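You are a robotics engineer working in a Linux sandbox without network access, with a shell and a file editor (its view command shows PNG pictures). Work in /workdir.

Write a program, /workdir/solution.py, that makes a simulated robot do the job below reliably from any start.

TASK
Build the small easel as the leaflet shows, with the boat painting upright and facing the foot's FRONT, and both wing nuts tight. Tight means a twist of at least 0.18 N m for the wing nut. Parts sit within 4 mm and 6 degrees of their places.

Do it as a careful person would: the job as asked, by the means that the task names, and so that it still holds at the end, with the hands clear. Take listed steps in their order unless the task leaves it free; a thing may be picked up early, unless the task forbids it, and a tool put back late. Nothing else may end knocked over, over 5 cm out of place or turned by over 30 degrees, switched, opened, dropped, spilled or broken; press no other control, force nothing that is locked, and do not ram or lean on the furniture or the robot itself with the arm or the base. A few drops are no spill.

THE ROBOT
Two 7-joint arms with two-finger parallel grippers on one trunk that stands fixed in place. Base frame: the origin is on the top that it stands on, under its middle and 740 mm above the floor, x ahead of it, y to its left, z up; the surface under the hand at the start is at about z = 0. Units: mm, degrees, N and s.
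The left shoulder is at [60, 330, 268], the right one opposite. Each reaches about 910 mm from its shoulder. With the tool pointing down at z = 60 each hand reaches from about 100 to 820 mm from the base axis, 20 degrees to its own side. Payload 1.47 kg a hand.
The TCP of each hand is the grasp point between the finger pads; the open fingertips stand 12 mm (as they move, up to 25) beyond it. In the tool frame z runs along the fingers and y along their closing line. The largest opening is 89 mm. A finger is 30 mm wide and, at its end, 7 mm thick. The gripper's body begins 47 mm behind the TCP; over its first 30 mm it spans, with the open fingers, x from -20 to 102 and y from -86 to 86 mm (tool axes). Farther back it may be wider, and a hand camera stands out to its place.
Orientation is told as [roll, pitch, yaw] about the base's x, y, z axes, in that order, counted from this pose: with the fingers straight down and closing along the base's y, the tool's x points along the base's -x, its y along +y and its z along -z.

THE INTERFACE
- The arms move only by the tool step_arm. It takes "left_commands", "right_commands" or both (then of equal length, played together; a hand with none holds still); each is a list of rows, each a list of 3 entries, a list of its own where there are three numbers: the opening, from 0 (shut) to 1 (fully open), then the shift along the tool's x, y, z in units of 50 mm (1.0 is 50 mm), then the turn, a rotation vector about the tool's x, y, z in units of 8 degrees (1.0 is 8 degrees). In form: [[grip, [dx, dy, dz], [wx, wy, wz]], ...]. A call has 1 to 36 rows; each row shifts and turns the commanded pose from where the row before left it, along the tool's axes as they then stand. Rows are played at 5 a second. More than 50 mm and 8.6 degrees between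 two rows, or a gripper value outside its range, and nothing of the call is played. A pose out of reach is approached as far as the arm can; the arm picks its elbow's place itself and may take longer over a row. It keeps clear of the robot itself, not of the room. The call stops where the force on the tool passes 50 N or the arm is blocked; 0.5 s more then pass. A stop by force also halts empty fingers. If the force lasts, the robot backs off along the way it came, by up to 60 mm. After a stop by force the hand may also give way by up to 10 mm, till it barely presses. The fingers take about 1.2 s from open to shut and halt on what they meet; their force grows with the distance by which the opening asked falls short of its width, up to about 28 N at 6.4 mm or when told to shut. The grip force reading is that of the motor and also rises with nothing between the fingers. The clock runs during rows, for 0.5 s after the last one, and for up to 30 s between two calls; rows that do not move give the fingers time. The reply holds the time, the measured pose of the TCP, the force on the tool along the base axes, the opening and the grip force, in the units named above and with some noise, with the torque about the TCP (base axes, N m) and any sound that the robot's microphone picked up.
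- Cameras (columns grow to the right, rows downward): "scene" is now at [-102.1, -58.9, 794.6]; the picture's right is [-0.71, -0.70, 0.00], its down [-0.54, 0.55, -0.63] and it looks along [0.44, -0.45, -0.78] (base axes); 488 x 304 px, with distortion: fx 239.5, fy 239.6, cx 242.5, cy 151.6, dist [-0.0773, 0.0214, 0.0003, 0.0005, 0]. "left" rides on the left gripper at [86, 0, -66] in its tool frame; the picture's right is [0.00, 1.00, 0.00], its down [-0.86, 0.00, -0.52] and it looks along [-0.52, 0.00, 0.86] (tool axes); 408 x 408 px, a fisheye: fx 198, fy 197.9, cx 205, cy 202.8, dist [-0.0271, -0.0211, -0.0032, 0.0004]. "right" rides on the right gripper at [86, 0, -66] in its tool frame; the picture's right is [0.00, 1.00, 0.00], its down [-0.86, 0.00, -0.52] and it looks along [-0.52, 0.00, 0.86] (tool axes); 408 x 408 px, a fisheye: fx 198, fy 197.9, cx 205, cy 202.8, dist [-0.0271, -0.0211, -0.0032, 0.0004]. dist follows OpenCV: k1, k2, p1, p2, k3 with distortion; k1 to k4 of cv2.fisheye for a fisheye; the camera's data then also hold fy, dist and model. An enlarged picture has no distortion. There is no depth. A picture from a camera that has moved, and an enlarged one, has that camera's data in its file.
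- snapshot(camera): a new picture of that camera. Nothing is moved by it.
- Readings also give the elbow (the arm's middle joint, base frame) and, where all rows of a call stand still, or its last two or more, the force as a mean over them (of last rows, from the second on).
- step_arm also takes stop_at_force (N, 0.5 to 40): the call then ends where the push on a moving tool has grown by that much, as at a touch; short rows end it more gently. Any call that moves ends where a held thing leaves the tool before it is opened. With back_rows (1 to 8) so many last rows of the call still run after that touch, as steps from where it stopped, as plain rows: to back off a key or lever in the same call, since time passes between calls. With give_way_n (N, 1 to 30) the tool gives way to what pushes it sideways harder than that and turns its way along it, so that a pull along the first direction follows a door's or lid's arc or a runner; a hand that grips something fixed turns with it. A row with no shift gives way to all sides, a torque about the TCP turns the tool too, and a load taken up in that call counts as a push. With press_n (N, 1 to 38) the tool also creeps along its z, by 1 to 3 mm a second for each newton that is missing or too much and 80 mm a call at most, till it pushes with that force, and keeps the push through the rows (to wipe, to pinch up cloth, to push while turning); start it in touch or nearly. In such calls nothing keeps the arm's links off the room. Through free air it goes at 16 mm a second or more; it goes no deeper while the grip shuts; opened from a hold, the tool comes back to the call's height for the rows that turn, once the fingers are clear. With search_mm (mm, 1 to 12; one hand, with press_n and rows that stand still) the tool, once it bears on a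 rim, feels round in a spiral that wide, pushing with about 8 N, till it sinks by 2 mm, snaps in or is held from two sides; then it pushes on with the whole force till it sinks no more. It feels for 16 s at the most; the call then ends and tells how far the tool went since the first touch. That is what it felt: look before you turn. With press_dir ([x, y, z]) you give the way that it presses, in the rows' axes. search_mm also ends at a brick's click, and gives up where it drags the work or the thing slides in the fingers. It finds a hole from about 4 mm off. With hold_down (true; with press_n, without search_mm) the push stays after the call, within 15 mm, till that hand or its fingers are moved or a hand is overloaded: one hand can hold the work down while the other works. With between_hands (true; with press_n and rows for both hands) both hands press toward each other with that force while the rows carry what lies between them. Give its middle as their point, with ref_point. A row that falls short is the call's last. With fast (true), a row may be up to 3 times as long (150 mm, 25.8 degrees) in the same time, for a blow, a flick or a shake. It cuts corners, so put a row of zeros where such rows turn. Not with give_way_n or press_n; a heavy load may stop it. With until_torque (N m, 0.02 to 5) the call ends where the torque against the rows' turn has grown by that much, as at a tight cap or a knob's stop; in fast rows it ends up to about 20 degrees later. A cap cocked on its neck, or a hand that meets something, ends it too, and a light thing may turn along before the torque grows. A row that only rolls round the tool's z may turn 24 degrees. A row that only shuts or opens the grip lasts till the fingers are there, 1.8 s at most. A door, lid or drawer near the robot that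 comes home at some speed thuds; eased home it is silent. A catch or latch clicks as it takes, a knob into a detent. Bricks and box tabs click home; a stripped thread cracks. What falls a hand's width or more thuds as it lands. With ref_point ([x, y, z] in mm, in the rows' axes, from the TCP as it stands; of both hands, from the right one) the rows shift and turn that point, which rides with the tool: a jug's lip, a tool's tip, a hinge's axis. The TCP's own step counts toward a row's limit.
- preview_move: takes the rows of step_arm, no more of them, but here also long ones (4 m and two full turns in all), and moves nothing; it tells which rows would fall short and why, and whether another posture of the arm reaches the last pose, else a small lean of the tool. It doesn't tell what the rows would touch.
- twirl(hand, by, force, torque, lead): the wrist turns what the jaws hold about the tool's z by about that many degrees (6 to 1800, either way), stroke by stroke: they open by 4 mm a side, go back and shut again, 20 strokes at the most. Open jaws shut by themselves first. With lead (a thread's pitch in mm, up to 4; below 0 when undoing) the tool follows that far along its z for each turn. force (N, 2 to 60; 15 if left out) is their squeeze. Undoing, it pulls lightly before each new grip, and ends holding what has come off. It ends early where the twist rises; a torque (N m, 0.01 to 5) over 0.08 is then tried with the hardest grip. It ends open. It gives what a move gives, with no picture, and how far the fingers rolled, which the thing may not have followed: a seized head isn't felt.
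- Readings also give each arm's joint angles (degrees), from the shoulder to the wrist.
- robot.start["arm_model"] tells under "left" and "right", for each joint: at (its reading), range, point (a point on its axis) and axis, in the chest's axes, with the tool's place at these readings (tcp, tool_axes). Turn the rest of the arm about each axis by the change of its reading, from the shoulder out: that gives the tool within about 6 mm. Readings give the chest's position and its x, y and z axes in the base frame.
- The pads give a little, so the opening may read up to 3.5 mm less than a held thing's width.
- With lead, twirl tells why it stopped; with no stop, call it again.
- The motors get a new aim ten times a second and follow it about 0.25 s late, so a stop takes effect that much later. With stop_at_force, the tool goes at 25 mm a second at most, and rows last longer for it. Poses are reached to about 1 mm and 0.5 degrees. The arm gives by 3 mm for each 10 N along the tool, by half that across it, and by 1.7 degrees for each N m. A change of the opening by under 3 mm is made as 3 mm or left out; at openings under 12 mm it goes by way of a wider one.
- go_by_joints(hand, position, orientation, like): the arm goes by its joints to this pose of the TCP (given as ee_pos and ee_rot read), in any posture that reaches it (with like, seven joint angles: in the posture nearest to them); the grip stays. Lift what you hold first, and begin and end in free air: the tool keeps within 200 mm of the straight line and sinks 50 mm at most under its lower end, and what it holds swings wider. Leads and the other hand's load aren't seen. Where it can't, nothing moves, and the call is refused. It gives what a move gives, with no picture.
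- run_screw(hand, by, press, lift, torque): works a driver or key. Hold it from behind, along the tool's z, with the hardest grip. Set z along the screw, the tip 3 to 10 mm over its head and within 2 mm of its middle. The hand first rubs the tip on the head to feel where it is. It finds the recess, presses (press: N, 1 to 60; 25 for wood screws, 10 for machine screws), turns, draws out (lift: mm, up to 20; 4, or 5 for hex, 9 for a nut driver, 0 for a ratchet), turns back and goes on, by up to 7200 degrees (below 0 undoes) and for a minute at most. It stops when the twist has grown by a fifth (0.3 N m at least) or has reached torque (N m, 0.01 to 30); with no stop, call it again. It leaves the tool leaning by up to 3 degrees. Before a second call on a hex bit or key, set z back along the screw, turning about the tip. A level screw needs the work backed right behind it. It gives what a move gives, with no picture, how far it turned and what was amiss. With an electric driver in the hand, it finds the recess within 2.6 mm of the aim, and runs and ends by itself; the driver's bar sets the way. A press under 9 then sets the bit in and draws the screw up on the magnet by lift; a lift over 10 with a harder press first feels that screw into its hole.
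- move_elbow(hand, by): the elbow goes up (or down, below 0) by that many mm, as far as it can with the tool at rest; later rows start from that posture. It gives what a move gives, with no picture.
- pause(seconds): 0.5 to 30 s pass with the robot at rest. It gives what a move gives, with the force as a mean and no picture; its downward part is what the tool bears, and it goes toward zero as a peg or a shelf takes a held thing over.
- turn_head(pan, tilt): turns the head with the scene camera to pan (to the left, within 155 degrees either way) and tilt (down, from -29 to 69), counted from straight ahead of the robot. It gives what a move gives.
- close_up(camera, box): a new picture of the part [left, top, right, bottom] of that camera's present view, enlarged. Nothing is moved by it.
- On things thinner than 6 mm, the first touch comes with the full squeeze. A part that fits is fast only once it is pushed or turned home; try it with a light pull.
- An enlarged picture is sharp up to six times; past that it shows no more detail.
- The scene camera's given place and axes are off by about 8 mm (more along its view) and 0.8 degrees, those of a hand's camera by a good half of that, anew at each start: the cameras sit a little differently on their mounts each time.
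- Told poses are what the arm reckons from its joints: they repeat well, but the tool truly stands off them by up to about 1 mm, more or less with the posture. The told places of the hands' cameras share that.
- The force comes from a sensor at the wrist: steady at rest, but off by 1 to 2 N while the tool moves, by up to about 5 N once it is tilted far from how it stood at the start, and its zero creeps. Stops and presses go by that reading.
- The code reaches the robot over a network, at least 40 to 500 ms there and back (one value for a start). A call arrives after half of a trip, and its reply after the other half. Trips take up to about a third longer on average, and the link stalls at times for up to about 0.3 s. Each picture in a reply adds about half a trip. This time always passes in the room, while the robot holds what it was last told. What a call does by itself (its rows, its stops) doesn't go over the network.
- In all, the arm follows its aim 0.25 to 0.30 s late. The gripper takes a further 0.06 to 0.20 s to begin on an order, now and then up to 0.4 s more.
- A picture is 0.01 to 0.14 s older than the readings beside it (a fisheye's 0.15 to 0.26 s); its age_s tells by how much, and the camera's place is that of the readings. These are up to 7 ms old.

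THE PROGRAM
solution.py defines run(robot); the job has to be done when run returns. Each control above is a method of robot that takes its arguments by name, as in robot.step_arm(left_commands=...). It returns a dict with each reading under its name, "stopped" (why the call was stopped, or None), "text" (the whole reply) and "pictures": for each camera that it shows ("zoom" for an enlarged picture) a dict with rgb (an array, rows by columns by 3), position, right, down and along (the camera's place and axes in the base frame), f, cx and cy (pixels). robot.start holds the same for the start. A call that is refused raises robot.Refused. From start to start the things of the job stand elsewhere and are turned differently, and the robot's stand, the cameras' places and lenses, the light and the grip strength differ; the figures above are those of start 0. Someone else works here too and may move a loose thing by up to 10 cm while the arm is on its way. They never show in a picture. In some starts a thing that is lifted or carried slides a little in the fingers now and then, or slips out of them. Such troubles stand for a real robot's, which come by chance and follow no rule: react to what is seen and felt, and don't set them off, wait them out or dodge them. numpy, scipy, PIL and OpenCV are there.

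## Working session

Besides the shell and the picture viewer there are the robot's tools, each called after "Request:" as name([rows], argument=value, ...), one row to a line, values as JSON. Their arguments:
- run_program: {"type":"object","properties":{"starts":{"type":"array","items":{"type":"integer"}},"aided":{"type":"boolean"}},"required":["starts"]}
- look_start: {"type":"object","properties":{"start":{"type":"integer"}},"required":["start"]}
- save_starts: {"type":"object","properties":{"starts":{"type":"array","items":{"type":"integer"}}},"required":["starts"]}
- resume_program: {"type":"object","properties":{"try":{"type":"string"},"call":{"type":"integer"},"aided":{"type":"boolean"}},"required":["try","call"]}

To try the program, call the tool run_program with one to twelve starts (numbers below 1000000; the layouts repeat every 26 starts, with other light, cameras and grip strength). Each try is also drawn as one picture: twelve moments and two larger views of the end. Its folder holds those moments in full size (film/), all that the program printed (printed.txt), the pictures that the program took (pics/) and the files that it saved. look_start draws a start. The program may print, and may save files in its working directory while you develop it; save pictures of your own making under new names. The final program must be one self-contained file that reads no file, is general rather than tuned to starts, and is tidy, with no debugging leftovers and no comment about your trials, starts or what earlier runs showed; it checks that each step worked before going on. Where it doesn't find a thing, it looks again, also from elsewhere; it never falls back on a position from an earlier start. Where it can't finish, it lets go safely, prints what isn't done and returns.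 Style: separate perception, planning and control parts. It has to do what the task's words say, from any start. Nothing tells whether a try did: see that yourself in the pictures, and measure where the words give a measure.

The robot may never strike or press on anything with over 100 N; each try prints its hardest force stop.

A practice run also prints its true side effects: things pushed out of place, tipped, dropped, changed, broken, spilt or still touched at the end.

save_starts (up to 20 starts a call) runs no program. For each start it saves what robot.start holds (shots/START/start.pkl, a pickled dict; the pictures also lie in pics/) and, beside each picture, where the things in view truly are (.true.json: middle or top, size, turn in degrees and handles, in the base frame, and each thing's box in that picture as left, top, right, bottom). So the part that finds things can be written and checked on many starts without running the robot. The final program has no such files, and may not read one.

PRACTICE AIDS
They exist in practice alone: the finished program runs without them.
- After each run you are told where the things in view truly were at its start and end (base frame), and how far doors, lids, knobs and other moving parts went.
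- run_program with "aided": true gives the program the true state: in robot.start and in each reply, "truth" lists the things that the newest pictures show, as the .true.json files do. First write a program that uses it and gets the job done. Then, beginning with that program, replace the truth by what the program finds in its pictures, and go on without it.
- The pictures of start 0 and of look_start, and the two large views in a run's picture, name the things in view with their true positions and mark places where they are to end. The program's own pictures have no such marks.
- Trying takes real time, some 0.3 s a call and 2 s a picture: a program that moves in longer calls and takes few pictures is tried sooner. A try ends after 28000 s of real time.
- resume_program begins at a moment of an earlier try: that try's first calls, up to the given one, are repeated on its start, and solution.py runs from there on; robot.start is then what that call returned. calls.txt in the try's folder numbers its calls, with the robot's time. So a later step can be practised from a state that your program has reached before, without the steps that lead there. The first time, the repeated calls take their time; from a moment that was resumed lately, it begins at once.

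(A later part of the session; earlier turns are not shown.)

```bash
cd /workdir/dev; sed -n 271,520p src/g_planning.py
```

```text
        """How far the thing can be lifted straight up."""
        rises = np.arange(0, LIFT + 10, 5)
        room = thing.kind.shape.boxes.at([raised(thing.pose, rise) for rise in rises]).gaps(self.things([thing])[1:])
        room = room.reshape(len(rises), -1).min(1)
        blocked = room < min(room[0], 0) - 1
        return rises[blocked.argmax()] - 10 if blocked.any() else LIFT

    def picks(self, thing, grasps, obstacles):
        """The grasps by which the thing can be taken, the better ones first, each with what `picking` tells."""
        for grasp in sorted(grasps, key=lambda grasp: grasp.cost):
            tool = thing.pose @ grasp.tool
            pick = self._once(self.picking, tool, obstacles, grasp.width)
            if pick:
                yield grasp, pick[0], pick[1], pick[2] + self.wariness(tool)

    def placings(self, kind, grasp, targets, obstacles):
        """The targets at which a thing can be let go from this grasp, each with what `placing` tells."""
        for target in targets:
            tool = letting_go(kind, grasp, target)
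            place = self._once(self.placing, tool, obstacles, grasp.width, kind, target)
            if place:
                yield target, place[0], place[1] + self.wariness(tool)

    def transfer(self, thing, targets, grasps):
        """The best way to bring the thing to one of the target poses, or None."""
        obstacles, headroom = self.obstacles([thing]), self.headroom(thing)
        best = None
        for grasp, opening, hover, taking in self.picks(thing, grasps, obstacles) if headroom > 0 else ():
            if best and grasp.cost >= best.cost - 0.3:
                break
            if not best or grasp.cost + taking < best.cost:
                for target, entry, leaving in self.placings(thing.kind, grasp, targets, obstacles):
                    cost = grasp.cost + taking + leaving + np.abs(hover - entry).max() / 300
                    if not best or cost < best.cost:
                        best = Transfer(thing, target, grasp, opening, hover, entry, cost)
        return best and replace(best, cost=best.cost + self.AWKWARD * (headroom < LIFT))

    def targets(self, kind):
        turns = [turn(Z, angle) for angle in range(0, 360, 20)] if kind is NUT else kind.twins
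        return [self.scene.foot.pose @ place @ T for place in self.scene.free_places(kind) for T in turns]

    def fitting(self, thing):
        """The best way to build the thing in from where it lies, or None."""
        return self.transfer(thing, self.targets(thing.kind), thing.kind.grasps)

    def passable(self, transfer):
        """Whether there is a way for the arm between the transfer's ends, with the thing in hand."""
        thing, grasp = transfer.thing, transfer.grasp
        bulk = hand_boxes(grasp.width) + thing.kind.shape.boxes.at(inverse(grasp.tool))
        return self.way(transfer.hover, transfer.entry, bulk, self.obstacles([thing])) is not None

    def next_fitting(self, kind):
        """The best way to build in any loose part of this kind, or None."""
        for _ in range(6):
            best = min(filter(None, map(self.fitting, self.scene.loose(kind))), key=lambda transfer: transfer.cost, default=None)
            if best is None or self.passable(best):
                return best
            self.shunned.append((best.target @ best.grasp.tool, 3))
        return None

    def rehearse(self):
        """Go through the remaining steps in thought; returns an outlook for each part, in their order."""
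        outlooks = {}
        scene = self.scene.copy()
        for kind in itertools.takewhile(lambda kind: scene.loose(kind), scene.steps_left()):
            planner = Planner(self.chain, self.trunk, scene)
            transfer = planner.next_fitting(kind)
            double = transfer.thing if transfer else min(scene.loose(kind), key=lambda thing: np.linalg.norm(thing.middle - self.chain.shoulder))
            outlooks[self.scene[scene.index(double)]] = Outlook(planner, double, transfer.cost if transfer else np.inf)
            place = nearest_place(scene, kind, transfer.target if transfer else double.pose)
            built = Thing(kind, scene.foot.pose @ place, 0.5, place)
            scene = Scene(built if thing is double else replace(thing) for thing in scene)
        return outlooks

    def free_spots(self, thing, reserved, rest):
        """Poses in which the thing would lie clear of the others and of the finished easel, the handiest first."""
        kind, shoulder = thing.kind, self.chain.shoulder
        standing = np.vstack([other.corners for other in self.scene] + [shoulder, shoulder * [1, -1, 1]])
        borders = ConvexHull(standing[:, :2]).equations
        grid = np.array(list(itertools.product(np.arange(100, 800, 25.0), np.arange(-900, 400, 25.0))))
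        reach = np.linalg.norm(grid - shoulder[:2], axis=1)
        lying = np.array([kind.resting(0, 0, yaw, rest) for yaw in range(0, 360 // kind.likeness(rest), 20)])
        spots = np.array([shift(*place) @ lying for place in grid[(reach > 240) & (reach < 700)]]).reshape(-1, 4, 4)
        bounds = np.c_[kind.shape.corners.min(0), kind.shape.corners.max(0)]
        corners = spots[:, :2, :3] @ box_corners(bounds).T + spots[:, :2, 3:]
        spots = spots[(borders[:, :2] @ corners + borders[:, 2:]).max((1, 2)) < 0]
        easel = sum((part.shape.boxes.at(self.scene.foot.pose @ part.places, 15) for part in (LEDGE, UPRIGHT)), self.trunk)
        room = Boxes.of([bounds]).at(spots).gaps(self.obstacles([thing])[1:] + easel + reserved, 50)
        middles = spots[:, :3, :3] @ kind.shape.middle + spots[:, :3, 3]
        effort = (np.linalg.norm(middles - thing.middle, axis=1) / 4 - 3 * room
                  + np.abs(np.linalg.norm(middles - shoulder, axis=1) - 540) / 3)
        order = np.argsort(effort)
        spots = spots[order[room[order] > 12]]
        return [*spots[:12], *spots[12::max(len(spots) // 60, 1)]]

    def carrying(self, thing, outlook, cost, reserved=Boxes.of([])):
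        """A way to carry the thing to where building it in costs less than `cost`, or None.

        A cup or a wing nut that lies upside down can only be turned onto its side at first.
        """
        kind, later = thing.kind, outlook.planner
        grasps = [pick[0] for pick in itertools.islice(self.picks(thing, kind.grasps + kind.carries, self.obstacles([thing])), 30)]
        targets, obstacles = later.targets(kind), later.obstacles([outlook.double])
        if not any(grasp.cost + effort < cost for grasp in kind.grasps for _, _, effort in later.placings(kind, grasp, targets, obstacles)):
            return None
        overturned = kind in (NUT, CUP) and thing.pose[2, 2] < -0.4
        best, least = None, np.inf
        for spot in self.free_spots(thing, reserved, int(overturned)) if grasps else ():
            onward = 0 if overturned else outlook.cost_from(spot)
            transfer = self.transfer(thing, [spot @ twin for twin in kind.twins], grasps) if onward < min(cost, least) else None
            if transfer and onward + transfer.cost / 2 < least and self.passable(transfer):
                best, least = transfer, onward + transfer.cost / 2 - 0.7
                if least < 2.3:
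                    break
        return best

    def laying_down(self, thing, grasp):
        """The posture over a free spot for the thing in hand, and its pose there; or None."""
        spots = [spot @ twin for spot in self.free_spots(thing, Boxes.of([]), 0) for twin in thing.kind.twins]
        ways = itertools.islice(self.placings(thing.kind, grasp, spots, self.obstacles([thing])), 10)
        return next(((entry, target) for target, entry, _ in sorted(ways, key=lambda way: way[2])), None)

    def beside_left_hand(self):
        """A planner that keeps clear of the left hand in all its rolls."""
        planner = Planner(self.chain, self.trunk, self.scene)
        planner.fog, planner.shunned = hand_boxes(70).at(CLUTCHES), self.shunned
        return planner

    def handing_over(self, thing):
        """How to bring a long part that lies the wrong way up to where the left hand can take its end; or None."""
        poses = [clutch @ inverse(end.tool) for clutch in CLUTCHES for end in thing.kind.ends]
        targets = [T for T in poses if T[2, :3] @ thing.pose[2, :3] > 0.7]
        return self.beside_left_hand().transfer(thing, targets, thing.kind.rolled) if targets else None

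    def taking_back(self, thing, tool):
        """The grasp on a part in the left hand that is nearest to this pose of the tool, or None."""
        planner = self.beside_left_hand()
        picks = planner.picks(thing, thing.kind.grasps + thing.kind.carries, planner.obstacles([thing]))
        grasps = [pick[0] for pick in picks]
        return min(grasps, key=lambda grasp: grasp.cost + apart(tool, thing.pose @ grasp.tool)[1] / 12, default=None)

    def pulls(self, thing, lengths, bends):
        """The ways to pull the thing over the table toward the robot, straight or in a bow of so many degrees a mm."""
        group = self.scene.with_riders(thing)
        obstacles = self.obstacles(group)
        parts = self.things([other for other in self.scene if other in group or other.kind not in LEAFLET_STEPS])[1:]
        inward = unit((self.chain.shoulder - thing.middle) * [1, 1, 0])
        for grasp, opening, hover, effort in itertools.islice(self.picks(thing, thing.kind.pulls, self.obstacles([thing])), 8):
            tool = thing.pose @ grasp.tool
            bulk = sum((other.kind.shape.boxes.at(inverse(tool) @ other.pose) for other in group), hand_boxes(opening))
            room = min(self.tool_room(tool, bulk, obstacles[1:])[0] - 0.5, 8)
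            ahead = inward if grasp.closes else unit(-tool[:3, 2] * [1, 1, 0])
            slants, share = ((0, 35, -35, 65, -65), 1) if grasp.closes else ((0, 14, -14), 0.45)
            for slant, curl in itertools.product(slants, share * np.array(bends)):
                for length in lengths:
                    step = apply(turn(Z, slant + curl * length / 2), ahead) * length
                    moved = pose(thing.middle + step) @ turn(Z, curl * length) @ pose(-thing.middle)
                    way = line(tool, moved @ tool, 15)
                    if unit(step) @ inward < 0.3 or self.tool_room(way, bulk, obstacles[1:]).min() < room:
                        break
                    crowding = thing.kind.shape.boxes.at(moved @ thing.pose).gaps(parts).min() < self.FINGER_ROOM
                    if not crowding and self.can_follow(way, hover, obstacles) is not None:
                        cost = grasp.cost + effort + length / 60 + 0.7 * bool(slant) + 0.7 * bool(curl)
                        yield Transfer(thing, moved @ thing.pose, grasp, opening, hover, None, cost)

    def pulling(self, thing, outlook):
        """The best pull after which a far part can be built in, or at least be lifted; or None."""
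        obstacles = self.obstacles([thing])
        best, least = None, outlook.cost - 3
        for pull in sorted(self.pulls(thing, range(30, 220, 30), (0, 0.4, -0.4)), key=lambda pull: pull.cost):
            if pull.cost / 2 > least - 0.5:
                break
            picks = self.picks(replace(thing, pose=pull.target), thing.kind.grasps + thing.kind.carries, obstacles)
            lifting = min((grasp.cost + effort for grasp, _, _, effort in itertools.islice(picks, 4)), default=np.inf)
            cost = min(outlook.cost_from(pull.target), self.AWKWARD + lifting) + pull.cost / 2
            if cost < least:
                best, least = pull, cost
        return best

    def pulling_easel(self, outlook):
        """A short pull on the easel's foot that brings a part's place within reach, or None."""
        pulls = list(self.pulls(self.scene.foot, [42], (0, 0.3, -0.3, 0.58, -0.58)))
        costs = [outlook.cost_from(pull.target, outlook.planner.scene.foot) + pull.cost / 4 for pull in pulls]
        return pulls[np.argmin(costs)] if min(costs, default=np.inf) < outlook.cost else None

    def room_needed(self, thing, outlooks):
        """The room that has to be free for the fingers round a part or, if it lies far off, for pulling it nearer."""
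        alone = Scene(other for other in self.scene if other is thing or other not in outlooks)
        pull = Planner(self.chain, self.trunk, alone).pulling(thing, outlooks[thing])
        if pull is None:
            return thing.kind.shape.boxes.at(thing.pose, self.FINGER_ROOM)
        moving = hand_boxes(pull.opening).at(pull.grasp.tool) + thing.kind.shape.boxes
        return moving.at(line(thing.pose, pull.target, 20), 10) + thing.kind.shape.boxes.at(pull.target, self.FINGER_ROOM)

    def detour(self, thing, outlooks):
        """The next move that helps a part which could hardly be built in from where it lies, or None."""
        outlook = outlooks[thing]
        transfer = self.handing_over(thing) or self.carrying(thing, outlook, outlook.cost - 3) or self.pulling(thing, outlook)
        if transfer or outlook.planner.pulling(outlook.double, outlook) or (outlook.cost < np.inf and not thing.kind.pulls):
            return transfer
        room = self.room_needed(thing, outlooks)
        in_the_way = [other for other in outlooks if other is not thing and other.kind.shape.boxes.at(other.pose).gaps(room).min() < 0]
        return next(filter(None, (self.carrying(other, outlooks[other], 2 * self.AWKWARD, room) for other in in_the_way)), None)

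    def preparation(self):
        """The next move that has to come before the next step, for its sake or a later one's; or None."""
        outlooks = self.rehearse()
        hindered = (thing for thing, outlook in outlooks.items() if outlook.cost > self.AWKWARD)
        transfer = next(filter(None, (self.detour(thing, outlooks) for thing in hindered)), None)
        first = next(iter(outlooks.values()), None)
        return transfer or (self.pulling_easel(first) if first and first.cost == np.inf else None)

    def regripping(self, nut):
        """How to take hold again of a nut on its stud, with the wrist free to turn it on; or None."""
        picks = self.picks(nut, NUT.grasps, self.obstacles([nut, *self.scene.built(UPRIGHT)]))
        transfers = [Transfer(nut, nut.pose, grasp, opening, hover, None, abs(self.chain.roll(hover) + 10))
                     for grasp, opening, hover, _ in picks]
        return min(transfers, key=lambda transfer: transfer.cost, default=None)

    def stations(self, target, distance, slants, bulk, bearings=range(0, 360, 30)):
        """Postures from which the hand's camera has the target in plain sight, the easiest first.

        A slant is the angle between the line of sight and the vertical; above 0 the tool leans further than the camera.
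        """
        obstacles = self.obstacles()
        eyes = np.array([pose(target) @ turn(Z, way) @ pose(axes=TOOL_DOWN) @ turn(Y, 31 - slant)
                         @ pose(axes=CAMERA[:3, :3]) @ shift(z=-distance) for slant in slants for way in bearings])
        tools = eyes @ inverse(CAMERA)
        near = target + unit(eyes[:, :3, 3] - target) * 75
        good = (self.tool_room(tools, bulk, obstacles) > self.ROOM) & (capsules(eyes[:, :3, 3], near, 4).gaps(self.things()) > 0)
        if not good.any():
            return np.zeros((0, 7))
        q, reached = self.chain.postures(tools[good])
        q = q[reached]
        if len(q):
            q = q[self.allowed(q) & (self.arm_room(q, obstacles) > 5)]
        return q[np.argsort(self.strain(q), kind='stable')]
```

```bash
cd /workdir/dev; cat src/i_worker.py src/i_worker2.py
```

```text
# ======================================================================================
# Control, part 2: getting about, looking, taking and putting down
# ======================================================================================

# How far a thing may have moved in the fingers, and how much better a picture must bear that out to be believed.
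SLIDES = [([0.6, 0.5, 0.6, 0.3, 0.4, 0.3], 0), ([0.7, 0.6, 5, 0.4, 4, 0.3], 0.04), ([6, 0.7, 6, 0.5, 6, 0.5], 0.1)]
SWINGS = [([0.5, 0.5, 0.3, 0.3, 2.5, 0.3], 0)]


class Worker:
    """The working arm, with what it knows of the things on the table."""

    def __init__(self, robot):
        self.arm, self.idle = Arm(robot, 'right'), Arm(robot, 'left')
        self.scene = Scene()
        self.planner = Planner(self.arm.chain, trunk_boxes(self.arm.chain, self.idle.chain), self.scene)
        self.held = self.hold = None
        self.way_out, self.way_back = [], None
        self.parked = False

    @property
    def bulk(self):
        hand = hand_boxes(round(self.arm.opening))
        return hand + self.held.kind.shape.boxes.at(inverse(self.hold.tool)) if self.held else hand

    # ---- getting about

    def travel(self, posture):
        arm = self.arm
        way = self.planner.way(arm.posture, posture, self.bulk, self.planner.obstacles([self.held]))
        if way is None:
            raise Setback('there is no free way for the arm')
        departure, postures, arrival = way
        self.glide(departure)
        for posture in postures:
            arm.swing(posture)
            self.check_hold()
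        self.glide(arrival)

    def glide(self, goal, **options):
        distance, angle = apart(self.arm.aim, goal)
        stopped = self.arm.glide(goal, **options) if distance > 1.5 or angle > 1 else None
        self.check_hold()
        if stopped:
            raise Setback(f'the hand was stopped: {stopped}')

    def visit(self, target, distance, slants, **choice):
        """Go where the camera sees the target; tells whether there is such a place."""
        postures = self.planner.stations(target, distance, slants, self.bulk, **choice)
        if not len(postures):
            return False
        effort = self.planner.strain(postures) + np.abs(postures - self.arm.posture).max(1) / 40
        self.travel(postures[effort.argmin()])
        return True

    # ---- looking

    def pictures(self, *spots, wide=True):
        """A wide picture, and a close-up of each set of points."""
        views = [self.arm.snapshot()] if wide else []
        views += [self.arm.close_up(points) for points in spots]
        for view in views if self.held else ():
            view.blockers.append((self.held.kind.shape, self.arm.tool @ inverse(self.hold.tool)))
        return views

    def sight(self, thing, around, wide=True):
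        """Measure a thing from where the hand is; tells whether it is about where it was thought to be."""
        points = apply(thing.pose, thing.kind.shape.edges[:, :3])
        away = np.linalg.norm(points - around, axis=1)
        views = self.pictures(points[away < max(100, away.min() + 40)], wide=wide)
        fit = measure(thing, views, self.scene, 2 + 1.5 * thing.doubt)
        note('sight', thing, fit, views)  # DEV
        if fit.support < 0.5:
            return False
        self.scene.move(thing, fit.pose)
        thing.doubt = min(thing.doubt, 1.0)
        return True

    def measure_hold(self, ways=SLIDES):
        """Measure how the held thing sits between the fingers, and whether it has slid in one of these ways."""
        shape = self.held.kind.shape
        self.arm.rest()
        tool = self.arm.tool
        points = apply(inverse(self.hold.tool), shape.edges[:, :3])
        view = self.arm.close_up(apply(tool, points[points[:, 0] > min(10, points[:, 0].max() - 30)]), margin=20)
        guess, pivot = tool @ inverse(self.hold.tool), tool @ shift(z=fingertip_depth(self.hold.width) - 6)
        pivot = pivot @ turn(Y, np.degrees(np.arctan2(-tool[2, 0], -tool[2, 2])))
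        fits = [fit_shape(shape, guess, [view], spread, pivot) for spread, _ in ways]
        print('   ', [(round(float(f.support), 2), round(float(f.merit), 3), pose_twist(inverse(pivot) @ f.pose @ inverse(guess) @ pivot)[::2].round(1).tolist()) for f in fits])  # DEV
        fit = fits[np.argmax([fit.merit - margin for fit, (_, margin) in zip(fits, ways)])]
        self.held.pose = guess  # DEV
        note('hold' if fit is fits[0] else 'SLID', self.held, fit, [view], pivot)  # DEV
        if fit.support < 0.45:
            raise Setback(f'the {self.held.kind.name} does not sit in the fingers as it should')
        self.held.pose, self.hold = fit.pose, replace(self.hold, tool=inverse(fit.pose) @ tool)

    # ---- taking and putting down

    @property
    def holding(self):
        return self.held is not None and -min(6, self.hold.width / 2) < self.arm.opening - self.hold.width < 2.5

    def check_hold(self):
        if self.held:
            self.held.pose = self.arm.tool @ inverse(self.hold.tool)
            if not self.holding:
                raise Setback(f'the {self.held.kind.name} is not between the fingers')

    def reach_round(self, transfer):
        """Take a last look at the thing, and lower the open fingers round it."""
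        arm, thing, grasp = self.arm, transfer.thing, transfer.grasp
        planned = thing.pose @ grasp.tool
        self.travel(transfer.hover)
        arm.jaws(transfer.opening + 10)
        if not self.sight(thing, planned[:3, 3]):
            raise Setback(f'the {thing.kind.name} is not where it was')
        tool = thing.kind.level(thing.pose) @ grasp.tool
        if max(apart(tool, planned)) > 10:
            raise Setback(f'the {thing.kind.name} has moved')
        arm.jaws(transfer.opening)
        arm.hold_at(raised(tool, 30))
        if arm.glide(tool, stop_at_force=6):
            note('touch', arm.tool[2, 3] - tool[2, 3], arm.force)  # DEV
            if arm.tool[2, 3] > tool[2, 3] + 2.5:
                raise Setback(f'the fingers met something over the {thing.kind.name}')
        if not self.sight(thing, tool[:3, 3], wide=False):
            raise Setback(f'the {thing.kind.name} has gone from between the fingers')

    def close_on(self, thing, grasp):
        arm = self.arm
        arm.jaws(0)
        arm.rest()
        grip = inverse(thing.pose) @ arm.tool
        centred = grip @ shift(y=(inverse(grip) @ grasp.tool)[1, 3])
        self.held, self.hold = thing, replace(grasp, tool=pose(centred[:3, 3], grasp.tool[:3, :3]))
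        note('closed', arm.opening, arm.force, pose_twist(inverse(grasp.tool) @ grip))  # DEV
        self.check_hold()

    def take(self, transfer):
        thing = transfer.thing
        self.reach_round(transfer)
        headroom = self.planner.headroom(thing)
        if headroom == LIFT and (thing.kind is PAINTING or thing.kind.lowest(thing.pose) < 2):
            self.way_back = transfer.hover, thing.pose
        self.close_on(thing, transfer.grasp)
        self.glide(raised(self.arm.aim, headroom), step=12)
        drop_test(self, transfer)  # DEV

    def withdraw(self):
        clear = self.planner.escape(self.arm.aim, self.bulk, self.planner.obstacles([self.held]), self.arm.posture)
        self.glide(self.arm.aim @ shift(z=-40) if clear is None else clear, stop_at_force=4)

    def release(self, spare=8):
        """Open the fingers if they are shut, and draw the hand back."""
        if not self.arm.grip:
            self.arm.jaws(self.arm.opening + spare)
        self.held = self.hold = None
        self.way_out, self.way_back = [], None
        self.withdraw()

    def put_down(self, target):
        arm, thing = self.arm, self.held
        tool = letting_go(thing.kind, self.hold, target)
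        arm.hold_at(raised(tool, 30))
        arm.glide(raised(tool, -4), step=4, stop_at_force=4)
        arm.rest()
        self.check_hold()
        note('put', pose_twist(inverse(target) @ thing.pose), arm.force)  # DEV
        if arm.tool[2, 3] > tool[2, 3] + 6:
            raise Setback(f'something lies where the {thing.kind.name} was to go')
        thing.pose, thing.doubt = target, 1.0
        self.release()
        thing.doubt = 4.0
        if not self.sight(thing, self.arm.tool[:3, 3]):
            raise Setback(f'the {thing.kind.name} does not lie as it was meant to')

    def pull(self, transfer):
        arm, thing, grasp = self.arm, transfer.thing, transfer.grasp
        self.reach_round(transfer)
        if grasp.closes:
            arm.jaws(0)
        stopped = arm.glide(transfer.target @ grasp.tool, step=6, stop_at_force=20)
        arm.rest()
        note('pulled', stopped, arm.force, arm.opening)  # DEV
        slack = pose(unit(grasp.tool[:3, 2] * [1, 1, 0]) * (0 if grasp.closes else 5))
        self.scene.move(thing, thing.kind.level(arm.aim @ inverse(grasp.tool) @ slack))
        arm.jaws(transfer.opening)
        self.glide(raised(thing.pose @ slack @ inverse(thing.pose) @ arm.aim, HOVER))
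        thing.doubt = 8.0
        if not self.sight(thing, arm.tool[:3, 3]):
            raise Setback(f'the {thing.kind.name} did not come along')

    def roll_over(self, target):
        """Give the held part to the left hand in this pose, which rolls it the right way up, and take it back."""
        arm, left, thing = self.arm, self.idle, self.held
        end = min(thing.kind.ends, key=lambda end: apart(target @ end.tool, CLUTCHES[0])[0])
        arm.hold_at(target @ self.hold.tool)
        self.parked = False
        left.swing(left.chain.postures(target @ end.tool @ shift(z=-80))[0][0, 0])
        left.jaws(end.width + 22)
        if left.glide(target @ end.tool, stop_at_force=6):
            raise Setback(f'the left hand met the {thing.kind.name}')
        left.jaws(0)
        if abs(left.opening - end.width) > 4:
            raise Setback(f'the left hand has no hold of the {thing.kind.name}')
        arm.jaws(arm.opening + 22)
        self.held = self.hold = self.way_back = None
        self.glide(raised(arm.aim, 80), stop_at_force=6)
        clutch = max(CLUTCHES, key=lambda clutch: (clutch @ inverse(end.tool))[2, :3] @ thing.kind.rests[0][2, :3])
        left.swing(left.chain.postures(clutch)[0][0, 0])
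        thing.pose = clutch @ inverse(end.tool)
        grasp = self.planner.taking_back(thing, arm.aim)
        if grasp is None:
            raise Setback(f'the {thing.kind.name} cannot be taken back from the left hand')
        arm.jaws(grasp.width + 22)
        self.glide(raised(thing.pose @ grasp.tool, HOVER))
        self.glide(thing.pose @ grasp.tool, stop_at_force=6)
        self.close_on(thing, grasp)
        self.park()
        self.lay_down()

    def park(self):
        """Bring the left arm out of the way; what it alone holds is first lowered to the table."""
        left = self.idle
        if not left.grip and left.opening > 8 and not self.holding:
            left.glide(raised(left.aim, -left.aim[2, 3]), stop_at_force=4)
        left.jaws(WIDEST)
        if left.glide(left.tool @ shift(z=-70), stop_at_force=15):
            raise Setback('the left hand met something as it drew back')
        left.swing(PARKED)
        self.parked = True

    def move(self, transfer):
        """Bring a thing to another place on the table."""
        note('move', transfer.thing.kind.name, transfer.entry is None, transfer.cost, transfer.hover.round())  # DEV
        if transfer.entry is None:
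            self.pull(transfer)
            return
        self.take(transfer)
        self.travel(transfer.entry)
        self.measure_hold()
        if transfer.thing.kind.lowest(transfer.target) > HOVER:
            self.roll_over(transfer.target)
        else:
            self.put_down(transfer.target)

    def lay_down(self):
        """Lay the held thing back where it was taken, or else on a free spot."""
        way, self.way_back = self.way_back or self.planner.laying_down(self.held, self.hold), None
        if way:
            self.travel(way[0])
            self.put_down(way[1])

    def free_hands(self):
        """Park the left arm. Lay down what the right hand still holds, or else just open it and draw it back."""
        self.arm.rest()
        self.arm.aim = self.arm.tool
        if not self.parked:
            self.park()
        way_out, self.way_out = self.way_out, []
        for tool in way_out if self.holding else ():
            self.glide(tool, stop_at_force=15)
        if self.holding:
            with contextlib.suppress(Setback):
                self.lay_down()
        if self.holding:
            self.arm.glide(raised(self.arm.aim, -self.arm.aim[2, 3]), stop_at_force=4)
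        if self.held:
            self.scene.remove(self.held)
        self.release()


# ======================================================================================
# Control, part 3: looking round for the things
# ======================================================================================

class Scout(Worker):
    """Finds out where everything is, at the start and again after a setback."""

    TALLEST = 275
    AREA = box(-30, 1050, -1150, 450, 0, 0)
    ROUNDS = [(450, 500, -12, (-30, 0, 35, 65)), (210, 480, 10, (80, 35, -10)), (620, 450, 0, (-42, -17, 8, 33, 58))]
    SEARCHES = [((LEAFLET,), 0.2), (WOODEN, 0.35), ((HOLDER,), 0.12), ((PAINTING,), 0), ((NUT,), 0.2), ((CUP,), 0.2)]

    def __init__(self, robot):
        super().__init__(robot)
        self.calibrated = False
        self.asides = itertools.cycle((0, 9, -6))
        self.overviews = []
        self.portraits = {}
        self.columns = self.planner.trunk[:3]

    def survey(self):
        """Look over the table from above, round by round, till nothing is missing; each time from a little elsewhere."""
        if not self.overviews and self.arm.glide(raised(self.arm.tool, 40), stop_at_force=15):
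            raise Setback('the hand met something on its way up')
        self.planner.expect_unknown(0 if self.calibrated else self.TALLEST)
        self.overviews = []
        self.arm.jaws(WIDEST)
        aside = next(self.asides)
        for number, (reach, distance, slant, bearings) in enumerate(self.ROUNDS):
            for way in np.add(bearings, aside):
                target = (self.arm.chain.shoulder + apply(turn(Z, way), reach * X)) * [1, 1, 0]
                if self.visit(target, distance, [slant], bearings=way + np.array([180, 160, 200])):
                    self.overviews += self.pictures()
            if not number:
                self.forget_what_moved()
                known = list(self.scene) if self.calibrated else []
            for kinds, least in self.SEARCHES:
                self.search(kinds, least, known)
            if not self.scene.missing():
                break
        if {LEAFLET, FOOT, HOLDER} & set(self.scene.missing()):
            raise Setback('not in sight: ' + ', '.join(kind.name for kind in self.scene.missing()))
        self.planner.expect_unknown(0)
        if not self.calibrated:
            self.calibrate()
        self.refine()

    def portray(self, things):
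        """A wide and a close picture from high above the first of the things."""
        if not self.visit(things[0].middle * [1, 1, 0], 460, (-20, 0, 15, -35)):
            return []
        views = self.pictures(np.vstack([thing.corners for thing in things]))
        self.overviews.append(views[0])
        return views

    def look_round(self, corners, distance, sides, wide=True):
        """Slanting pictures of the room between the corners, from each of the sides that the arm can get to."""
        views = []
        for side in sides:
            if self.visit((corners.min(0) + corners.max(0)) / 2, distance, (50, 35), bearings=side + np.array([0, -20, 20])):
                views += self.pictures(corners, wide=wide)
        return views

    def forget_what_moved(self):
        for thing in [thing for thing in self.scene if thing.kind is not LEAFLET and thing.place is None]:
            fit = measure(thing, self.overviews, self.scene, 2.5)
            if fit.support < thing.kind.least_support or apart(fit.pose, thing.pose)[0] > 4:
                print('doubtful', thing.kind.name, round(fit.support, 2))  # DEV
                fit = measure(thing, self.portray([thing]), self.scene, 5)
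                if fit.support > thing.kind.least_support:
                    self.scene.move(thing, fit.pose)
                elif thing.kind is not FOOT or not any(other.place is not None for other in self.scene):
                    self.scene.remove(thing)

    def candidates(self, kinds, least, known):
        if kinds == [PAINTING]:
            return [Guess(PAINTING, 0, *holder.pose[:2, 3], bearing(holder.pose[:3, 0]), 1.0, 8.0) for holder in self.scene.of_kind(HOLDER)]
        screens = [(thing.kind.shape, thing.pose) for thing in self.scene if thing.middle[2] > 40 or thing.kind is FOOT]
        table = TableMap(self.overviews, self.AREA, screens + [(Shape.of(self.columns), np.eye(4))], known)
        return sorted((guess for kind in kinds for guess in table.guesses(kind, least)), key=lambda guess: -guess.score)

    def search(self, kinds, least, known):
        """Look closely at the likeliest spots for the missing ones of the kinds, which may have fallen onto the known things."""
        kinds = [kind for kind in kinds if kind in self.scene.missing()]
        guesses = self.candidates(kinds, least, known) if kinds else []
        misses = 0
        while misses < 4:
            beneath = known + self.scene.of_kind(HOLDER) * (kinds == [PAINTING])
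            taken = self.columns.at(np.eye(4), 20) + self.planner.things(beneath)[1:]
            first = next((guess for guess in guesses if guess.kind in self.scene.missing() and not guess.overlaps(taken)), None)
            if first is None:
                return
            near = [guess for guess in guesses if guess.kind in self.scene.missing() and guess.overlaps(first.boxes)
                    and not guess.overlaps(taken)]
            rivals = [guess for guess in near if guess.score > 0.6 * first.score][:10]
            views = self.portray([guess.thing() for guess in rivals])
            thing = self.identify(rivals, views)
            if thing:
                self.scene.append(thing)
                self.portraits[thing] = views
            else:
                guesses = [guess for guess in guesses if guess not in near]
                misses += 1

    def identify(self, rivals, views):
        if rivals[0].kind is LEAFLET:
            found = leaflet_near(rivals[0].thing(), self.overviews)
            return None if found is None else Thing(LEAFLET, found, ROUGH)
        if self.calibrated:
            corners = rivals[0].thing().corners
            sides = self.look_round(np.vstack([corners - 20, corners + 20]), 300, rivals[0].yaw + np.array([70, 190, 290]), wide=False)
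            keep('fallen', views + sides, [(KINDS.index(g.kind), g.rest, g.x, g.y, g.yaw, g.score, g.height) for g in rivals])  # DEV
            thing = recognise_fallen(rivals, views[1:] + sides, self.scene)
            note('fallen', rivals[0].kind.name, rivals[0].score, len(sides), thing and (thing.middle.round(), thing.pose[2, :3].round(2)))  # DEV
        else:
            thing = recognise(rivals, views, self.scene)
        if thing and thing.kind is PAINTING:
            for side in (0, -1, 1):
                if side and self.visit(thing.middle, 430, (35, 25), bearings=bearing(side * thing.pose[:3, 1]) + np.array([0, -30, 30, -55, 55])):
                    self.overviews += self.pictures()
                in_front = picture_faces_front(thing.pose, self.overviews, self.scene)
                if in_front is not None:
                    return replace(thing, pose=thing.pose @ turn(Z, 0 if in_front else 180))
            return None
        return thing

    def calibrate(self):
        """Find how the camera sits on its mount, by looking at the foot from all round."""
        foot = self.scene.foot
        groups = []
        for slant, distance, count in ((31, 230, 4), (0, 230, 1), (52, 260, 2)):
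            for sector in np.arange(count) * 360 / count:
                if self.visit(foot.middle, distance, [slant], bearings=sector + np.linspace(0, 200 / count, 5)):
                    groups.append(self.pictures(foot.corners, wide=False))
        found = calibrate(FOOT.shape, foot.pose, groups)
        if found is None:
            raise Setback('the camera could not be checked against the foot')
        self.arm.mount, foot.pose = found
        foot.doubt = 0.5
        self.calibrated = True

    def refine(self):
        """Measure the newly found things again in their pictures, now with the camera's true place."""
        for view in self.overviews + sum(self.portraits.values(), []):
            view.mount = self.arm.mount
        for thing in [thing for thing in self.scene if thing.doubt >= ROUGH]:
            if thing.kind is LEAFLET:
                found = leaflet_near(thing, self.overviews)
                if found is not None:
                    thing.pose, thing.doubt = found, 5.0
            else:
                rise = 8 * (thing.kind is PAINTING) - thing.kind.lowest(thing.pose)
                thing.pose, thing.doubt = raised(thing.kind.level(thing.pose), rise), 1.5
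                thing.pose = measure(thing, self.portraits[thing], self.scene, 7).pose
```

```bash
cd /workdir/dev; cat src/j_job.py; cat aid.py
```

```text
# ======================================================================================
# The job: the leaflet's steps
# ======================================================================================

ATTEMPTS = 8
LAST_ROLL = 85
TIGHT = 0.3
ASIDE = {RAIL: (60, 40, 25), UPRIGHT: (40, 25), LEDGE: (85, 60, 40), PAINTING: (40, 25), CLAMP: (85, 60, 40),
         HEAD_RAIL: (75, 55, 35), NUT: (40, 25), CUP: (40, 25, 15)}
SOCKET_SHAPES = {UPRIGHT: make_upright().shape.drop_edges(lambda x, y, z: z < 160)}


class Builder(Scout):
    """Puts the easel together, part by part."""

    def __init__(self, robot):
        super().__init__(robot)
        self.tight = []

    def sockets(self, kind, place):
        """The built things that a part goes onto, each with the point of it that the part meets first."""
        if kind in (RAIL, UPRIGHT):
            points = along_x((-SPAN, SPAN), 55, 28) if kind is RAIL else [place[:3, 3] + 22 * Z]
            return [(self.scene.foot, np.array(points))]
        if kind in (PAINTING, CUP):
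            ledge, = self.scene.built(LEDGE)
            points = along_x((-SPAN, SPAN), -3, 12) if kind is PAINTING else [(place[0, 3], -3, 12)]
            return [(ledge, np.array(points))]
        return [(upright, np.array([(0, 0, 222)])) for upright in self.scene.built(UPRIGHT)
                if kind is not NUT or upright.place[0, 3] == place[0, 3]]

    def aim(self, place, target):
        """Look at the sockets from both sides, the part in hand, and tell the pose that the part is to take."""
        arm, kind = self.arm, self.held.kind
        sockets = self.sockets(kind, place)
        turned = pose(axes=(inverse(self.scene.foot.pose) @ target)[:3, :3])
        entry = kind.waiting(target) @ self.hold.tool
        obstacles = self.planner.obstacles([self.held])
        spots = [apply(host.pose, point) + box_corners(box(-20, 20, -20, 20, -20, 14)) for host, points in sockets for point in points]
        views = []
        for side in (1, -1):
            for offset, rise in itertools.product(ASIDE[kind], (10, -8)):
                aside = raised(entry, rise) @ shift(y=side * offset)
                way = line(arm.tool, aside)
                if (self.planner.tool_room(way, self.bulk, obstacles).min() > 3
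                        and self.planner.can_follow(way, arm.posture, obstacles) is not None):
                    self.glide(aside)
                    views += self.pictures(*spots, wide=False)
                    break
        self.glide(entry)
        views = views or self.pictures(*spots, wide=False)
        for host, points in sockets:
            pivot = pose(apply(host.pose, points).mean(0))
            shape = SOCKET_SHAPES.get(host.kind, host.kind.shape)
            fit = fit_shape(shape, host.pose, views, [2.5, 2.5, 1, 0.3, 0.3, 0.8], pivot, self.scene.around(host, self.held))
            note('socket', host, fit, views, pivot, shape)  # DEV
            if fit.support < 0.4:
                raise Setback(f'the {host.kind.name} is not where it was')
            host.pose = fit.pose
        seen = np.vstack([apply(host.pose, points) for host, points in sockets])
        meant = np.vstack([apply(np.eye(4) if host.place is None else host.place, points) for host, points in sockets])
        if len(seen) == 2:
            yaw = bearing(seen[1] - seen[0]) - bearing(meant[1] - meant[0])
        else:
            yaw = bearing((sockets[0][0] if kind is not NUT else self.scene.foot).pose[:3, 0])
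        frame = pose(seen.mean(0)) @ turn(Z, yaw) @ pose(-meant.mean(0))
        return frame @ place @ turned

    def prepare(self):
        """Move whatever lies awkwardly for the steps to come."""
        for _ in range(8):
            transfer = self.planner.preparation()
            if transfer is None:
                break
            with self.wary_of(transfer):
                self.move(transfer)

    @contextlib.contextmanager
    def wary_of(self, transfer):
        """If the transfer fails, make the planner a little shy of its grasp."""
        ends = [T @ transfer.grasp.tool for T in (transfer.thing.pose, transfer.target)]
        try:
            yield
        except Setback:
            self.planner.shunned += [(tool, 0.45) for tool in ends]
            raise

    def build_in(self, kind):
        if not self.scene.loose(kind):
            raise Setback(f'no loose {kind.name} is in sight')
        transfer = self.planner.next_fitting(kind)
        if transfer is None or transfer.cost > Planner.AWKWARD:
            self.prepare()
            transfer = self.planner.next_fitting(kind)
        if transfer is None:
            raise Setback(f'the arm has no way to fit the {kind.name}')
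        thing, place = transfer.thing, nearest_place(self.scene, kind, transfer.target)
        note('plan', kind.name, transfer.grasp.cost, transfer.cost, transfer.opening, transfer.hover.round(), transfer.entry.round())  # DEV
        with self.wary_of(transfer):
            self.take(transfer)
            self.travel(transfer.entry)
            target = self.aim(place, transfer.target)
            self.measure_hold()
            idle_torque = self.arm.torque[2]
            self.lower(target)
        if kind is NUT:
            centre = apply(self.arm.aim, inverse(self.hold.tool)[:3, 3] * [1, 0, 1])
            target = pose((*centre[:2], target[2, 3])) @ turn(Z, bearing(thing.pose[:3, 0]))
        thing.pose, thing.place, thing.doubt = target, place, 0.5
        self.held = None
        if kind is NUT:
            self.fasten(thing, idle_torque)
        self.release(42 if kind is NUT else 8)
        self.confirm(thing)

    def lower(self, target):
        """Lower the held part onto its seat; where it lands on a rim instead, feel round in a spiral."""
        arm, kind = self.arm, self.held.kind
        across = unit(arm.tool[:3, 1] * [1, 1, 0])
        height = kind.travel + 4
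        self.way_out = [raised(target, kind.travel + 22) @ self.hold.tool, kind.waiting(target) @ self.hold.tool]
        self.glide(self.way_out[0])
        for k in range(12):
            ahead, aside = np.sqrt(k) * np.array([np.cos(2.4 * k), np.sin(2.4 * k)]) * kind.play
            tried = pose(ahead * np.cross(across, Z) + aside * across) @ target @ turn(Z, 0.3 * ((k + 1) % 3 - 1))
            seat = tried @ self.hold.tool
            arm.hold_at(raised(seat, height))
            stopped = arm.glide(raised(seat, -4), step=5, stop_at_force=6)
            arm.rest()
            self.check_hold()
            left = arm.tool[2, 3] - seat[2, 3]
            note('down', pose_twist(inverse(target) @ self.held.pose), arm.force, arm.torque, bool(stopped))  # DEV
            if left < min(4, kind.travel / 2):
                self.glide(raised(arm.aim, arm.tool[2, 3] - arm.aim[2, 3]))
                self.measure_hold()
                return
            self.glide(raised(arm.aim, 4))
            if kind is UPRIGHT and abs(left - kind.travel) < 5:
                # The touch tells how far down the tenon reaches, so that the picture can tell how it has swung.
                self.hold, left = replace(self.hold, tool=raised(self.hold.tool, left - kind.travel)), kind.travel
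                self.measure_hold(SWINGS)
            else:
                self.measure_hold()
            height = left + 4
        raise Setback(f'the {kind.name} does not go down into its place')

    def fasten(self, nut, idle_torque):
        """Run the gripped nut down its stud, half a turn at a time, and tighten it."""
        for _ in range(24):
            if self.arm.roll > LAST_ROLL - 10:
                self.grip_anew(nut)
            if self.turn_on(nut) and self.tighten(nut, idle_torque):
                self.tight.append(nut)
                return
        raise Setback('a wing nut does not come tight')

    def screw(self, nut, angle):
        """Reckon where a nut is after it was turned clockwise by the angle."""
        lowest = (self.scene.foot.pose @ nut.place)[2, 3] - THREAD
        nut.pose = raised(nut.pose @ turn(Z, -angle), max(-PITCH * angle / 360, lowest - nut.pose[2, 3]))

    def turn_on(self, nut):
        """Turn the gripped nut as far as the wrist goes; tells whether it came to bear before that."""
        arm = self.arm
        axis, roll = pose(nut.pose[:3, 3]), arm.roll
        angles = np.linspace(0, LAST_ROLL - roll, int((LAST_ROLL - roll) / 8) + 2)[1:]
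        stopped = arm.follow([axis @ turn(Z, -angle) @ inverse(axis) @ arm.aim for angle in angles], press_n=3, until_torque=0.07)
        self.screw(nut, arm.roll - roll)
        note('stroke', arm.tool[2, 3] - (nut.pose @ NUT.grasps[0].tool)[2, 3], arm.force, arm.torque, arm.roll, bool(stopped))  # DEV
        return bool(stopped)

    def grip_anew(self, nut):
        """Let go of the nut, turn back by half a turn and grip its wings again, a little higher if the hub was caught."""
        arm = self.arm
        arm.jaws(46)
        upright = pose(nut.pose[:3, 3] + (NUT.grasps[0].tool[2, 3] + 0.8) * Z, TOOL_DOWN)
        tool = upright @ turn(Z, bearing(-X) - bearing(arm.aim[:3, 0]))
        arm.aim = raised(arm.aim, arm.tool[2, 3] - arm.aim[2, 3])
        if arm.follow([tool @ turn(Z, -angle) for angle in range(0, 181, 20)]):
            raise Setback('the fingers met something beside the wing nut')
        for _ in range(3):
            arm.jaws(0)
            if abs(arm.opening - NUT.grasps[0].width) < 2.5:
                return
            note('hub', arm.opening)  # DEV
            arm.jaws(46)
            nut.pose = raised(nut.pose, 2)
            self.glide(raised(arm.aim, 2))
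        raise Setback('the wings of the nut are not between the fingers')

    def tighten(self, nut, idle_torque):
        """Turn the nut on in small steps, pressing down so that the easel stays put; tells whether it came tight."""
        arm = self.arm
        arm.aim, roll, twist = arm.tool, arm.roll, 0
        arm.play([arm.row()] * 6, press_n=10)
        while twist < TIGHT and arm.roll < roll + 60 and not arm.follow([arm.aim @ turn(Z, 2.5)]):
            arm.rest()
            twist = arm.torque[2] - idle_torque
            note('tighten', arm.force, arm.torque, arm.roll, arm.opening)  # DEV
        self.screw(nut, arm.roll - roll)
        arm.aim = raised(arm.aim, arm.tool[2, 3] - arm.aim[2, 3] - 0.3 * arm.force[2])
        self.glide(raised(arm.aim, 3))
        return twist >= TIGHT

    def refasten(self, nut):
        """Take hold again of a nut that was left slack on its stud, and fasten it."""
        transfer = self.planner.regripping(nut)
        if transfer is None:
            raise Setback('the arm has no way to a slack wing nut')
        self.reach_round(transfer)
        idle_torque = self.arm.torque[2]
        self.arm.jaws(0)
        nut.pose, nut.doubt = pose((*self.arm.aim[:2, 3], nut.pose[2, 3])) @ turn(Z, bearing(self.arm.aim[:3, 0])), 0.5
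        self.fasten(nut, idle_torque)
        self.release(42)

    def confirm(self, part):
        """See that a part which was just let go has stayed in its place; if in doubt, look from all round."""
        placed = part.pose
        seen = self.sight(part, self.arm.tool[:3, 3])
        (distance, angle), part.pose = apart(placed, part.pose), placed
        note('confirm', seen, distance, angle)  # DEV
        if not seen or distance > 3:
            self.inspect_easel()

    def inspect_easel(self):
        """Look at the easel from all round, and count as built just those parts that are seen in their places."""
        scene, foot = self.scene, self.scene.foot
        due = [Thing(kind, foot.pose @ place, 0.5, place) for kind in scene.steps_left()[:1] if kind in scene.missing()
               for place in scene.free_places(kind)]
        built = scene.with_riders(foot)
        self.arm.jaws(WIDEST)
        sides = bearing(foot.pose[:3, 1]) + np.array([45, 135, 225, 315])
        views = self.look_round(np.vstack([part.corners for part in built + due]), 380, sides)
        keep('inspect', views)  # DEV
        fit = measure(foot, views, scene, 4)
        if fit.support < 0.5:
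            raise Setback('the easel is not where it was')
        scene.move(foot, FOOT.level(fit.pose))
        astray = []
        for part in [part for part in built if part is not foot] + due:
            seen = seen_in_place(part, views, scene, 0.65 if part in due else 0.35)
            if seen is not None:
                part.pose = seen
                scene += [part] * (part in due)
            elif part in built:
                scene.remove(part)
                astray.append(part.kind.name)
        self.tight = [nut for nut in self.tight if nut.pose[2, 3] < (foot.pose @ nut.place)[2, 3] - THREAD / 2]
        if astray:
            raise Setback('out of place: ' + ', '.join(astray))

    def slack_nuts(self):
        return [nut for nut in self.scene.built(NUT) if nut not in self.tight]

    def work(self):
        """Do what is left of the job, from whatever state a setback has left."""
        self.free_hands()
        self.survey()
        if len(self.scene.with_riders(self.scene.foot)) > 1 or self.scene.missing():
            self.inspect_easel()
        for nut in self.slack_nuts():
            self.refasten(nut)
        self.prepare()
        for kind in self.scene.steps_left():
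            self.build_in(kind)
        self.inspect_easel()
        if self.undone():
            raise Setback('the last look shows work left to do')

    def undone(self):
        return ([f'the {kind.name} is not fitted' for kind in self.scene.steps_left()]
                + ['a wing nut is not tight' for _ in self.slack_nuts()])


def run(robot):
    robot = Spy(robot)  # DEV
    builder = Builder(robot)
    _B[0] = builder  # DEV
    for _ in range(ATTEMPTS):
        try:
            builder.work()
            break
        except (Setback, robot.Refused) as trouble:
            print(f'Setback: {trouble}.')
            note('SETBACK', trouble, builder.arm.readings['stopped'], builder.arm.tool[:3, 3], builder.arm.opening)  # DEV
    else:
        with contextlib.suppress(Setback, robot.Refused):
            builder.free_hands()
    undone = builder.undone()
    print('Not done: ' + '; '.join(undone) + '.' if undone else 'The easel is built, and both wing nuts are tight.')

NAMES={'canvas clamp':CLAMP,'canvas holder':HOLDER,'dipper cup':CUP,'easel foot':FOOT,'easel ledge':LEDGE,'easel upright':UPRIGHT,'head rail':HEAD_RAIL,'leaflet':LEAFLET,'notched back rail':RAIL,'small boat painting':PAINTING,'wing nut':NUT}
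def things_of(tr):
    out=[]
    for t in tr:
        k=NAMES.get(t['name'])
        if k is None: continue
        x,y,z=t['centre']
        if k is LEAFLET: out.append(Thing(k,shift(x,y)@turn(Z,t['yaw']),5)); continue
        T=k.resting(x,y,t['yaw']+90*(k is UPRIGHT),1 if (k is NUT and t['tilt']>45) else 0)
        if k is PAINTING: T=raised(T,8)
        out.append(Thing(k,T,1.5))
    return out
np.set_printoptions(precision=2,suppress=True,linewidth=170)
_n=[0]
import builtins
def out(*a,**k):
    k.pop('flush',None)
    with open('log.txt','a') as f: builtins.print(*a,file=f,**k)
def print(*a,**k):
    out(*a,**k)
    if str(a[0] if a else '').startswith(('Setback','Not done','The easel')): builtins.print(f'[{_calls[0]}]',*a,**k)
def draw(view,items,k=1.5,others=()):
    im=cv2.resize(view.rgb,None,fx=k,fy=k,interpolation=cv2.INTER_CUBIC)
    for sh,T in items:
        sc=EdgeScan(view,sh,T,T,2,others)
        if sc.count:
            for p,o in zip(sc.pixels,sc.outline): cv2.circle(im,tuple(np.round((p*k+(k-1)/2)*8).astype(int)),7,(0,255,0) if o else (0,128,255),-1,cv2.LINE_AA,3)
    return im
KINDS=[FOOT,RAIL,UPRIGHT,LEDGE,PAINTING,CLAMP,HEAD_RAIL,NUT,CUP,HOLDER,LEAFLET]
DUMP=True; RESUME=None; _B=[None]; _calls=[0]
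class Spy:
    def __init__(s,r): s._r=r; s.start=r.start; s.Refused=r.Refused
    def __getattr__(s,k):
        f=getattr(s._r,k)
        def g(**a):
            try: return f(**a)
            finally: _calls[0]+=1
        return g
def checkpoint():
    import pickle
    b=_B[0]
    if b is None: return
    d=dict(things=[(KINDS.index(t.kind),t.pose,t.doubt,None if t.place is None else [i for i,P in enumerate(t.kind.places) if P is t.place][0]) for t in b.scene],
      mount=b.arm.mount,grip=b.arm.grip,held=None if b.held is None else b.scene.index(b.held),hold=None if b.hold is None else vars(b.hold),
      extra={k:v for k,v in vars(b).items() if isinstance(v,(np.ndarray,float,int))},table=getattr(b.planner,'table',None),lens={k:v for k,v in b.arm.lens.picture.items() if k!='rgb'})
    with open('ck.pkl','ab') as f: pickle.dump((_calls[0],d),f)
def restore(robot,d):
    robot.start['pictures']={'right':dict(d['lens'],rgb=np.zeros((408,408,3),np.uint8)),'left':dict(d['lens'],rgb=np.zeros((408,408,3),np.uint8))}
    b=Builder(robot); _B[0]=b
    b.scene+=[Thing(KINDS[k],T,dd,None if p is None else KINDS[k].places[p]) for k,T,dd,p in d['things']]
    b.arm.mount,b.arm.grip=d['mount'],d['grip']; vars(b).update(d['extra'])
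    if d['table'] is not None: b.planner.table=d['table']
    if d['held'] is not None: b.held,b.hold=b.scene[d['held']],Grasp(**d['hold'])
    return b
def note(tag,*a):
    checkpoint(); out(f'[{_calls[0]}]',end=' ')
    if len(a)>1 and isinstance(a[1],Fit):
        th,fit,views=a[:3]; P=a[3] if len(a)>3 else pose(th.middle); sh=a[4] if len(a)>4 else th.kind.shape
        _n[0]+=1
        out(f'{tag}#{_n[0]}',th.kind.name,'sup %.2f n %d'%(fit.support,fit.points),pose_twist(inverse(P)@fit.pose@inverse(th.pose)@P),flush=True)
        if tag in('hold','SLID') and DUMP:
            for t in _B[0].arm.readings.get('truth',[]):
                if NAMES.get(t['name']) is th.kind and np.linalg.norm(t['centre']-th.middle)<20: print('    truth-fit',(t['centre']-apply(fit.pose,th.kind.shape.middle))@P[:3,:3])
        if DUMP:
            import pickle; pickle.dump(dict(kind=KINDS.index(th.kind),guess=th.pose,fit=fit.pose,pivot=P,views=[(v.picture,v.mount,v.blockers[0][1] if v.blockers else None) for v in views],opening=_B[0].arm.opening),open(f'n{_n[0]:03d}_{tag}.pkl','wb'))
        ims=[draw(v,[(sh,fit.pose)]) for v in views[:4]]
        if ims: cv2.imwrite(f'n{_n[0]:03d}_{tag}.jpg',np.hstack(ims)[:,:,::-1])
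    else: out(tag,*[round(float(x),2) if isinstance(x,(float,np.floating)) else x for x in a],flush=True)
def aided_setup(robot):
    """both arms up, left parked, things from the truth"""
    robot=Spy(robot)
    if RESUME:
        import pickle,base64; _calls[0],d=pickle.loads(base64.b64decode(RESUME)); return restore(robot,d)
    b=_B[0]=Builder(robot); L=Arm(robot,'left'); tr={}
    def add(r):
        for t in r.get('truth',[]): tr[(t['name'],round(t['centre'][0]/10),round(t['centre'][1]/10))]=t
    add(robot.start)
    L.glide(raised(L.tool,50)); L.swing(PARKED)
    b.arm.readings=L.readings; b.arm.glide(raised(b.arm.tool,50))
    b.arm.swing(b.arm.chain.postures(pose((400,-250,380),TOOL_DOWN)@turn(Z,180))[0][0,0])
    add(robot.snapshot(camera='right')); add(robot.snapshot(camera='scene')); add(robot.snapshot(camera='left'))
    b.scene+=things_of(tr.values()); print(len(b.scene),'things')
    return b
def keep(tag,views,more=None):
    import pickle; checkpoint()
    pickle.dump(dict(more=more,truth=_B[0].arm.readings.get('truth'),call=_calls[0],views=[(v.picture,v.mount,v.blockers[0][1] if v.blockers else None) for v in views],opening=_B[0].arm.opening),open(f'k{_calls[0]:04d}_{tag}.pkl','wb'))

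DROP=[]; _rng=[None]
def drop_test(b,tr):
    """emulate a slip: DROP holds (kind name, farthest way, tilt)"""
    hit=[d for d in DROP if d[0]==tr.thing.kind.name]
    if not hit: return
    DROP.remove(hit[0]); _,far,tilt=hit[0]; arm=b.arm
    if _rng[0] is None: _rng[0]=np.random.default_rng(int(arm.lens.rgb.sum()))
    r=_rng[0]
    dep,postures,arr=b.planner.way(arm.posture,tr.entry,b.bulk,b.planner.obstacles([b.held]))
    q=[arm.chain.solve(dep,arm.posture)[0][0],*postures]
    tools=np.vstack([line(arm.aim,dep,3)]+[arm.chain.forward(np.linspace(a,c,60))[0] for a,c in zip(q,q[1:])])
    s=np.r_[0,np.cumsum([max(apart(a,c)[0],2.5*apart(a,c)[1]) for a,c in zip(tools,tools[1:])])]
    at=r.uniform(far/4,far); pick=lambda a,c:[tools[min(np.searchsorted(s,x),len(s)-1)] for x in np.arange(a,c,14)]
    arm.follow(pick(0,at))
    lean=turn(X,r.choice([-1,1])*tilt)
    if tilt: arm.glide(raised(arm.aim,20)@lean)
    note('DROP',tr.thing.kind.name,apply(arm.tool@inverse(b.hold.tool),tr.thing.kind.shape.middle).round())
    arm.grip=min(1,(arm.opening+14)/WIDEST)
    arm.follow([raised(T,20*bool(tilt))@lean for T in pick(at,at+55)]); arm.rest(); arm.jaws(0)
    r=arm.robot.snapshot(camera='right')
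    print('   truth',[(t['centre'],t['yaw'],t['tilt']) for t in r.get('truth',[]) if NAMES.get(t['name']) is tr.thing.kind])
    b.check_hold()
```

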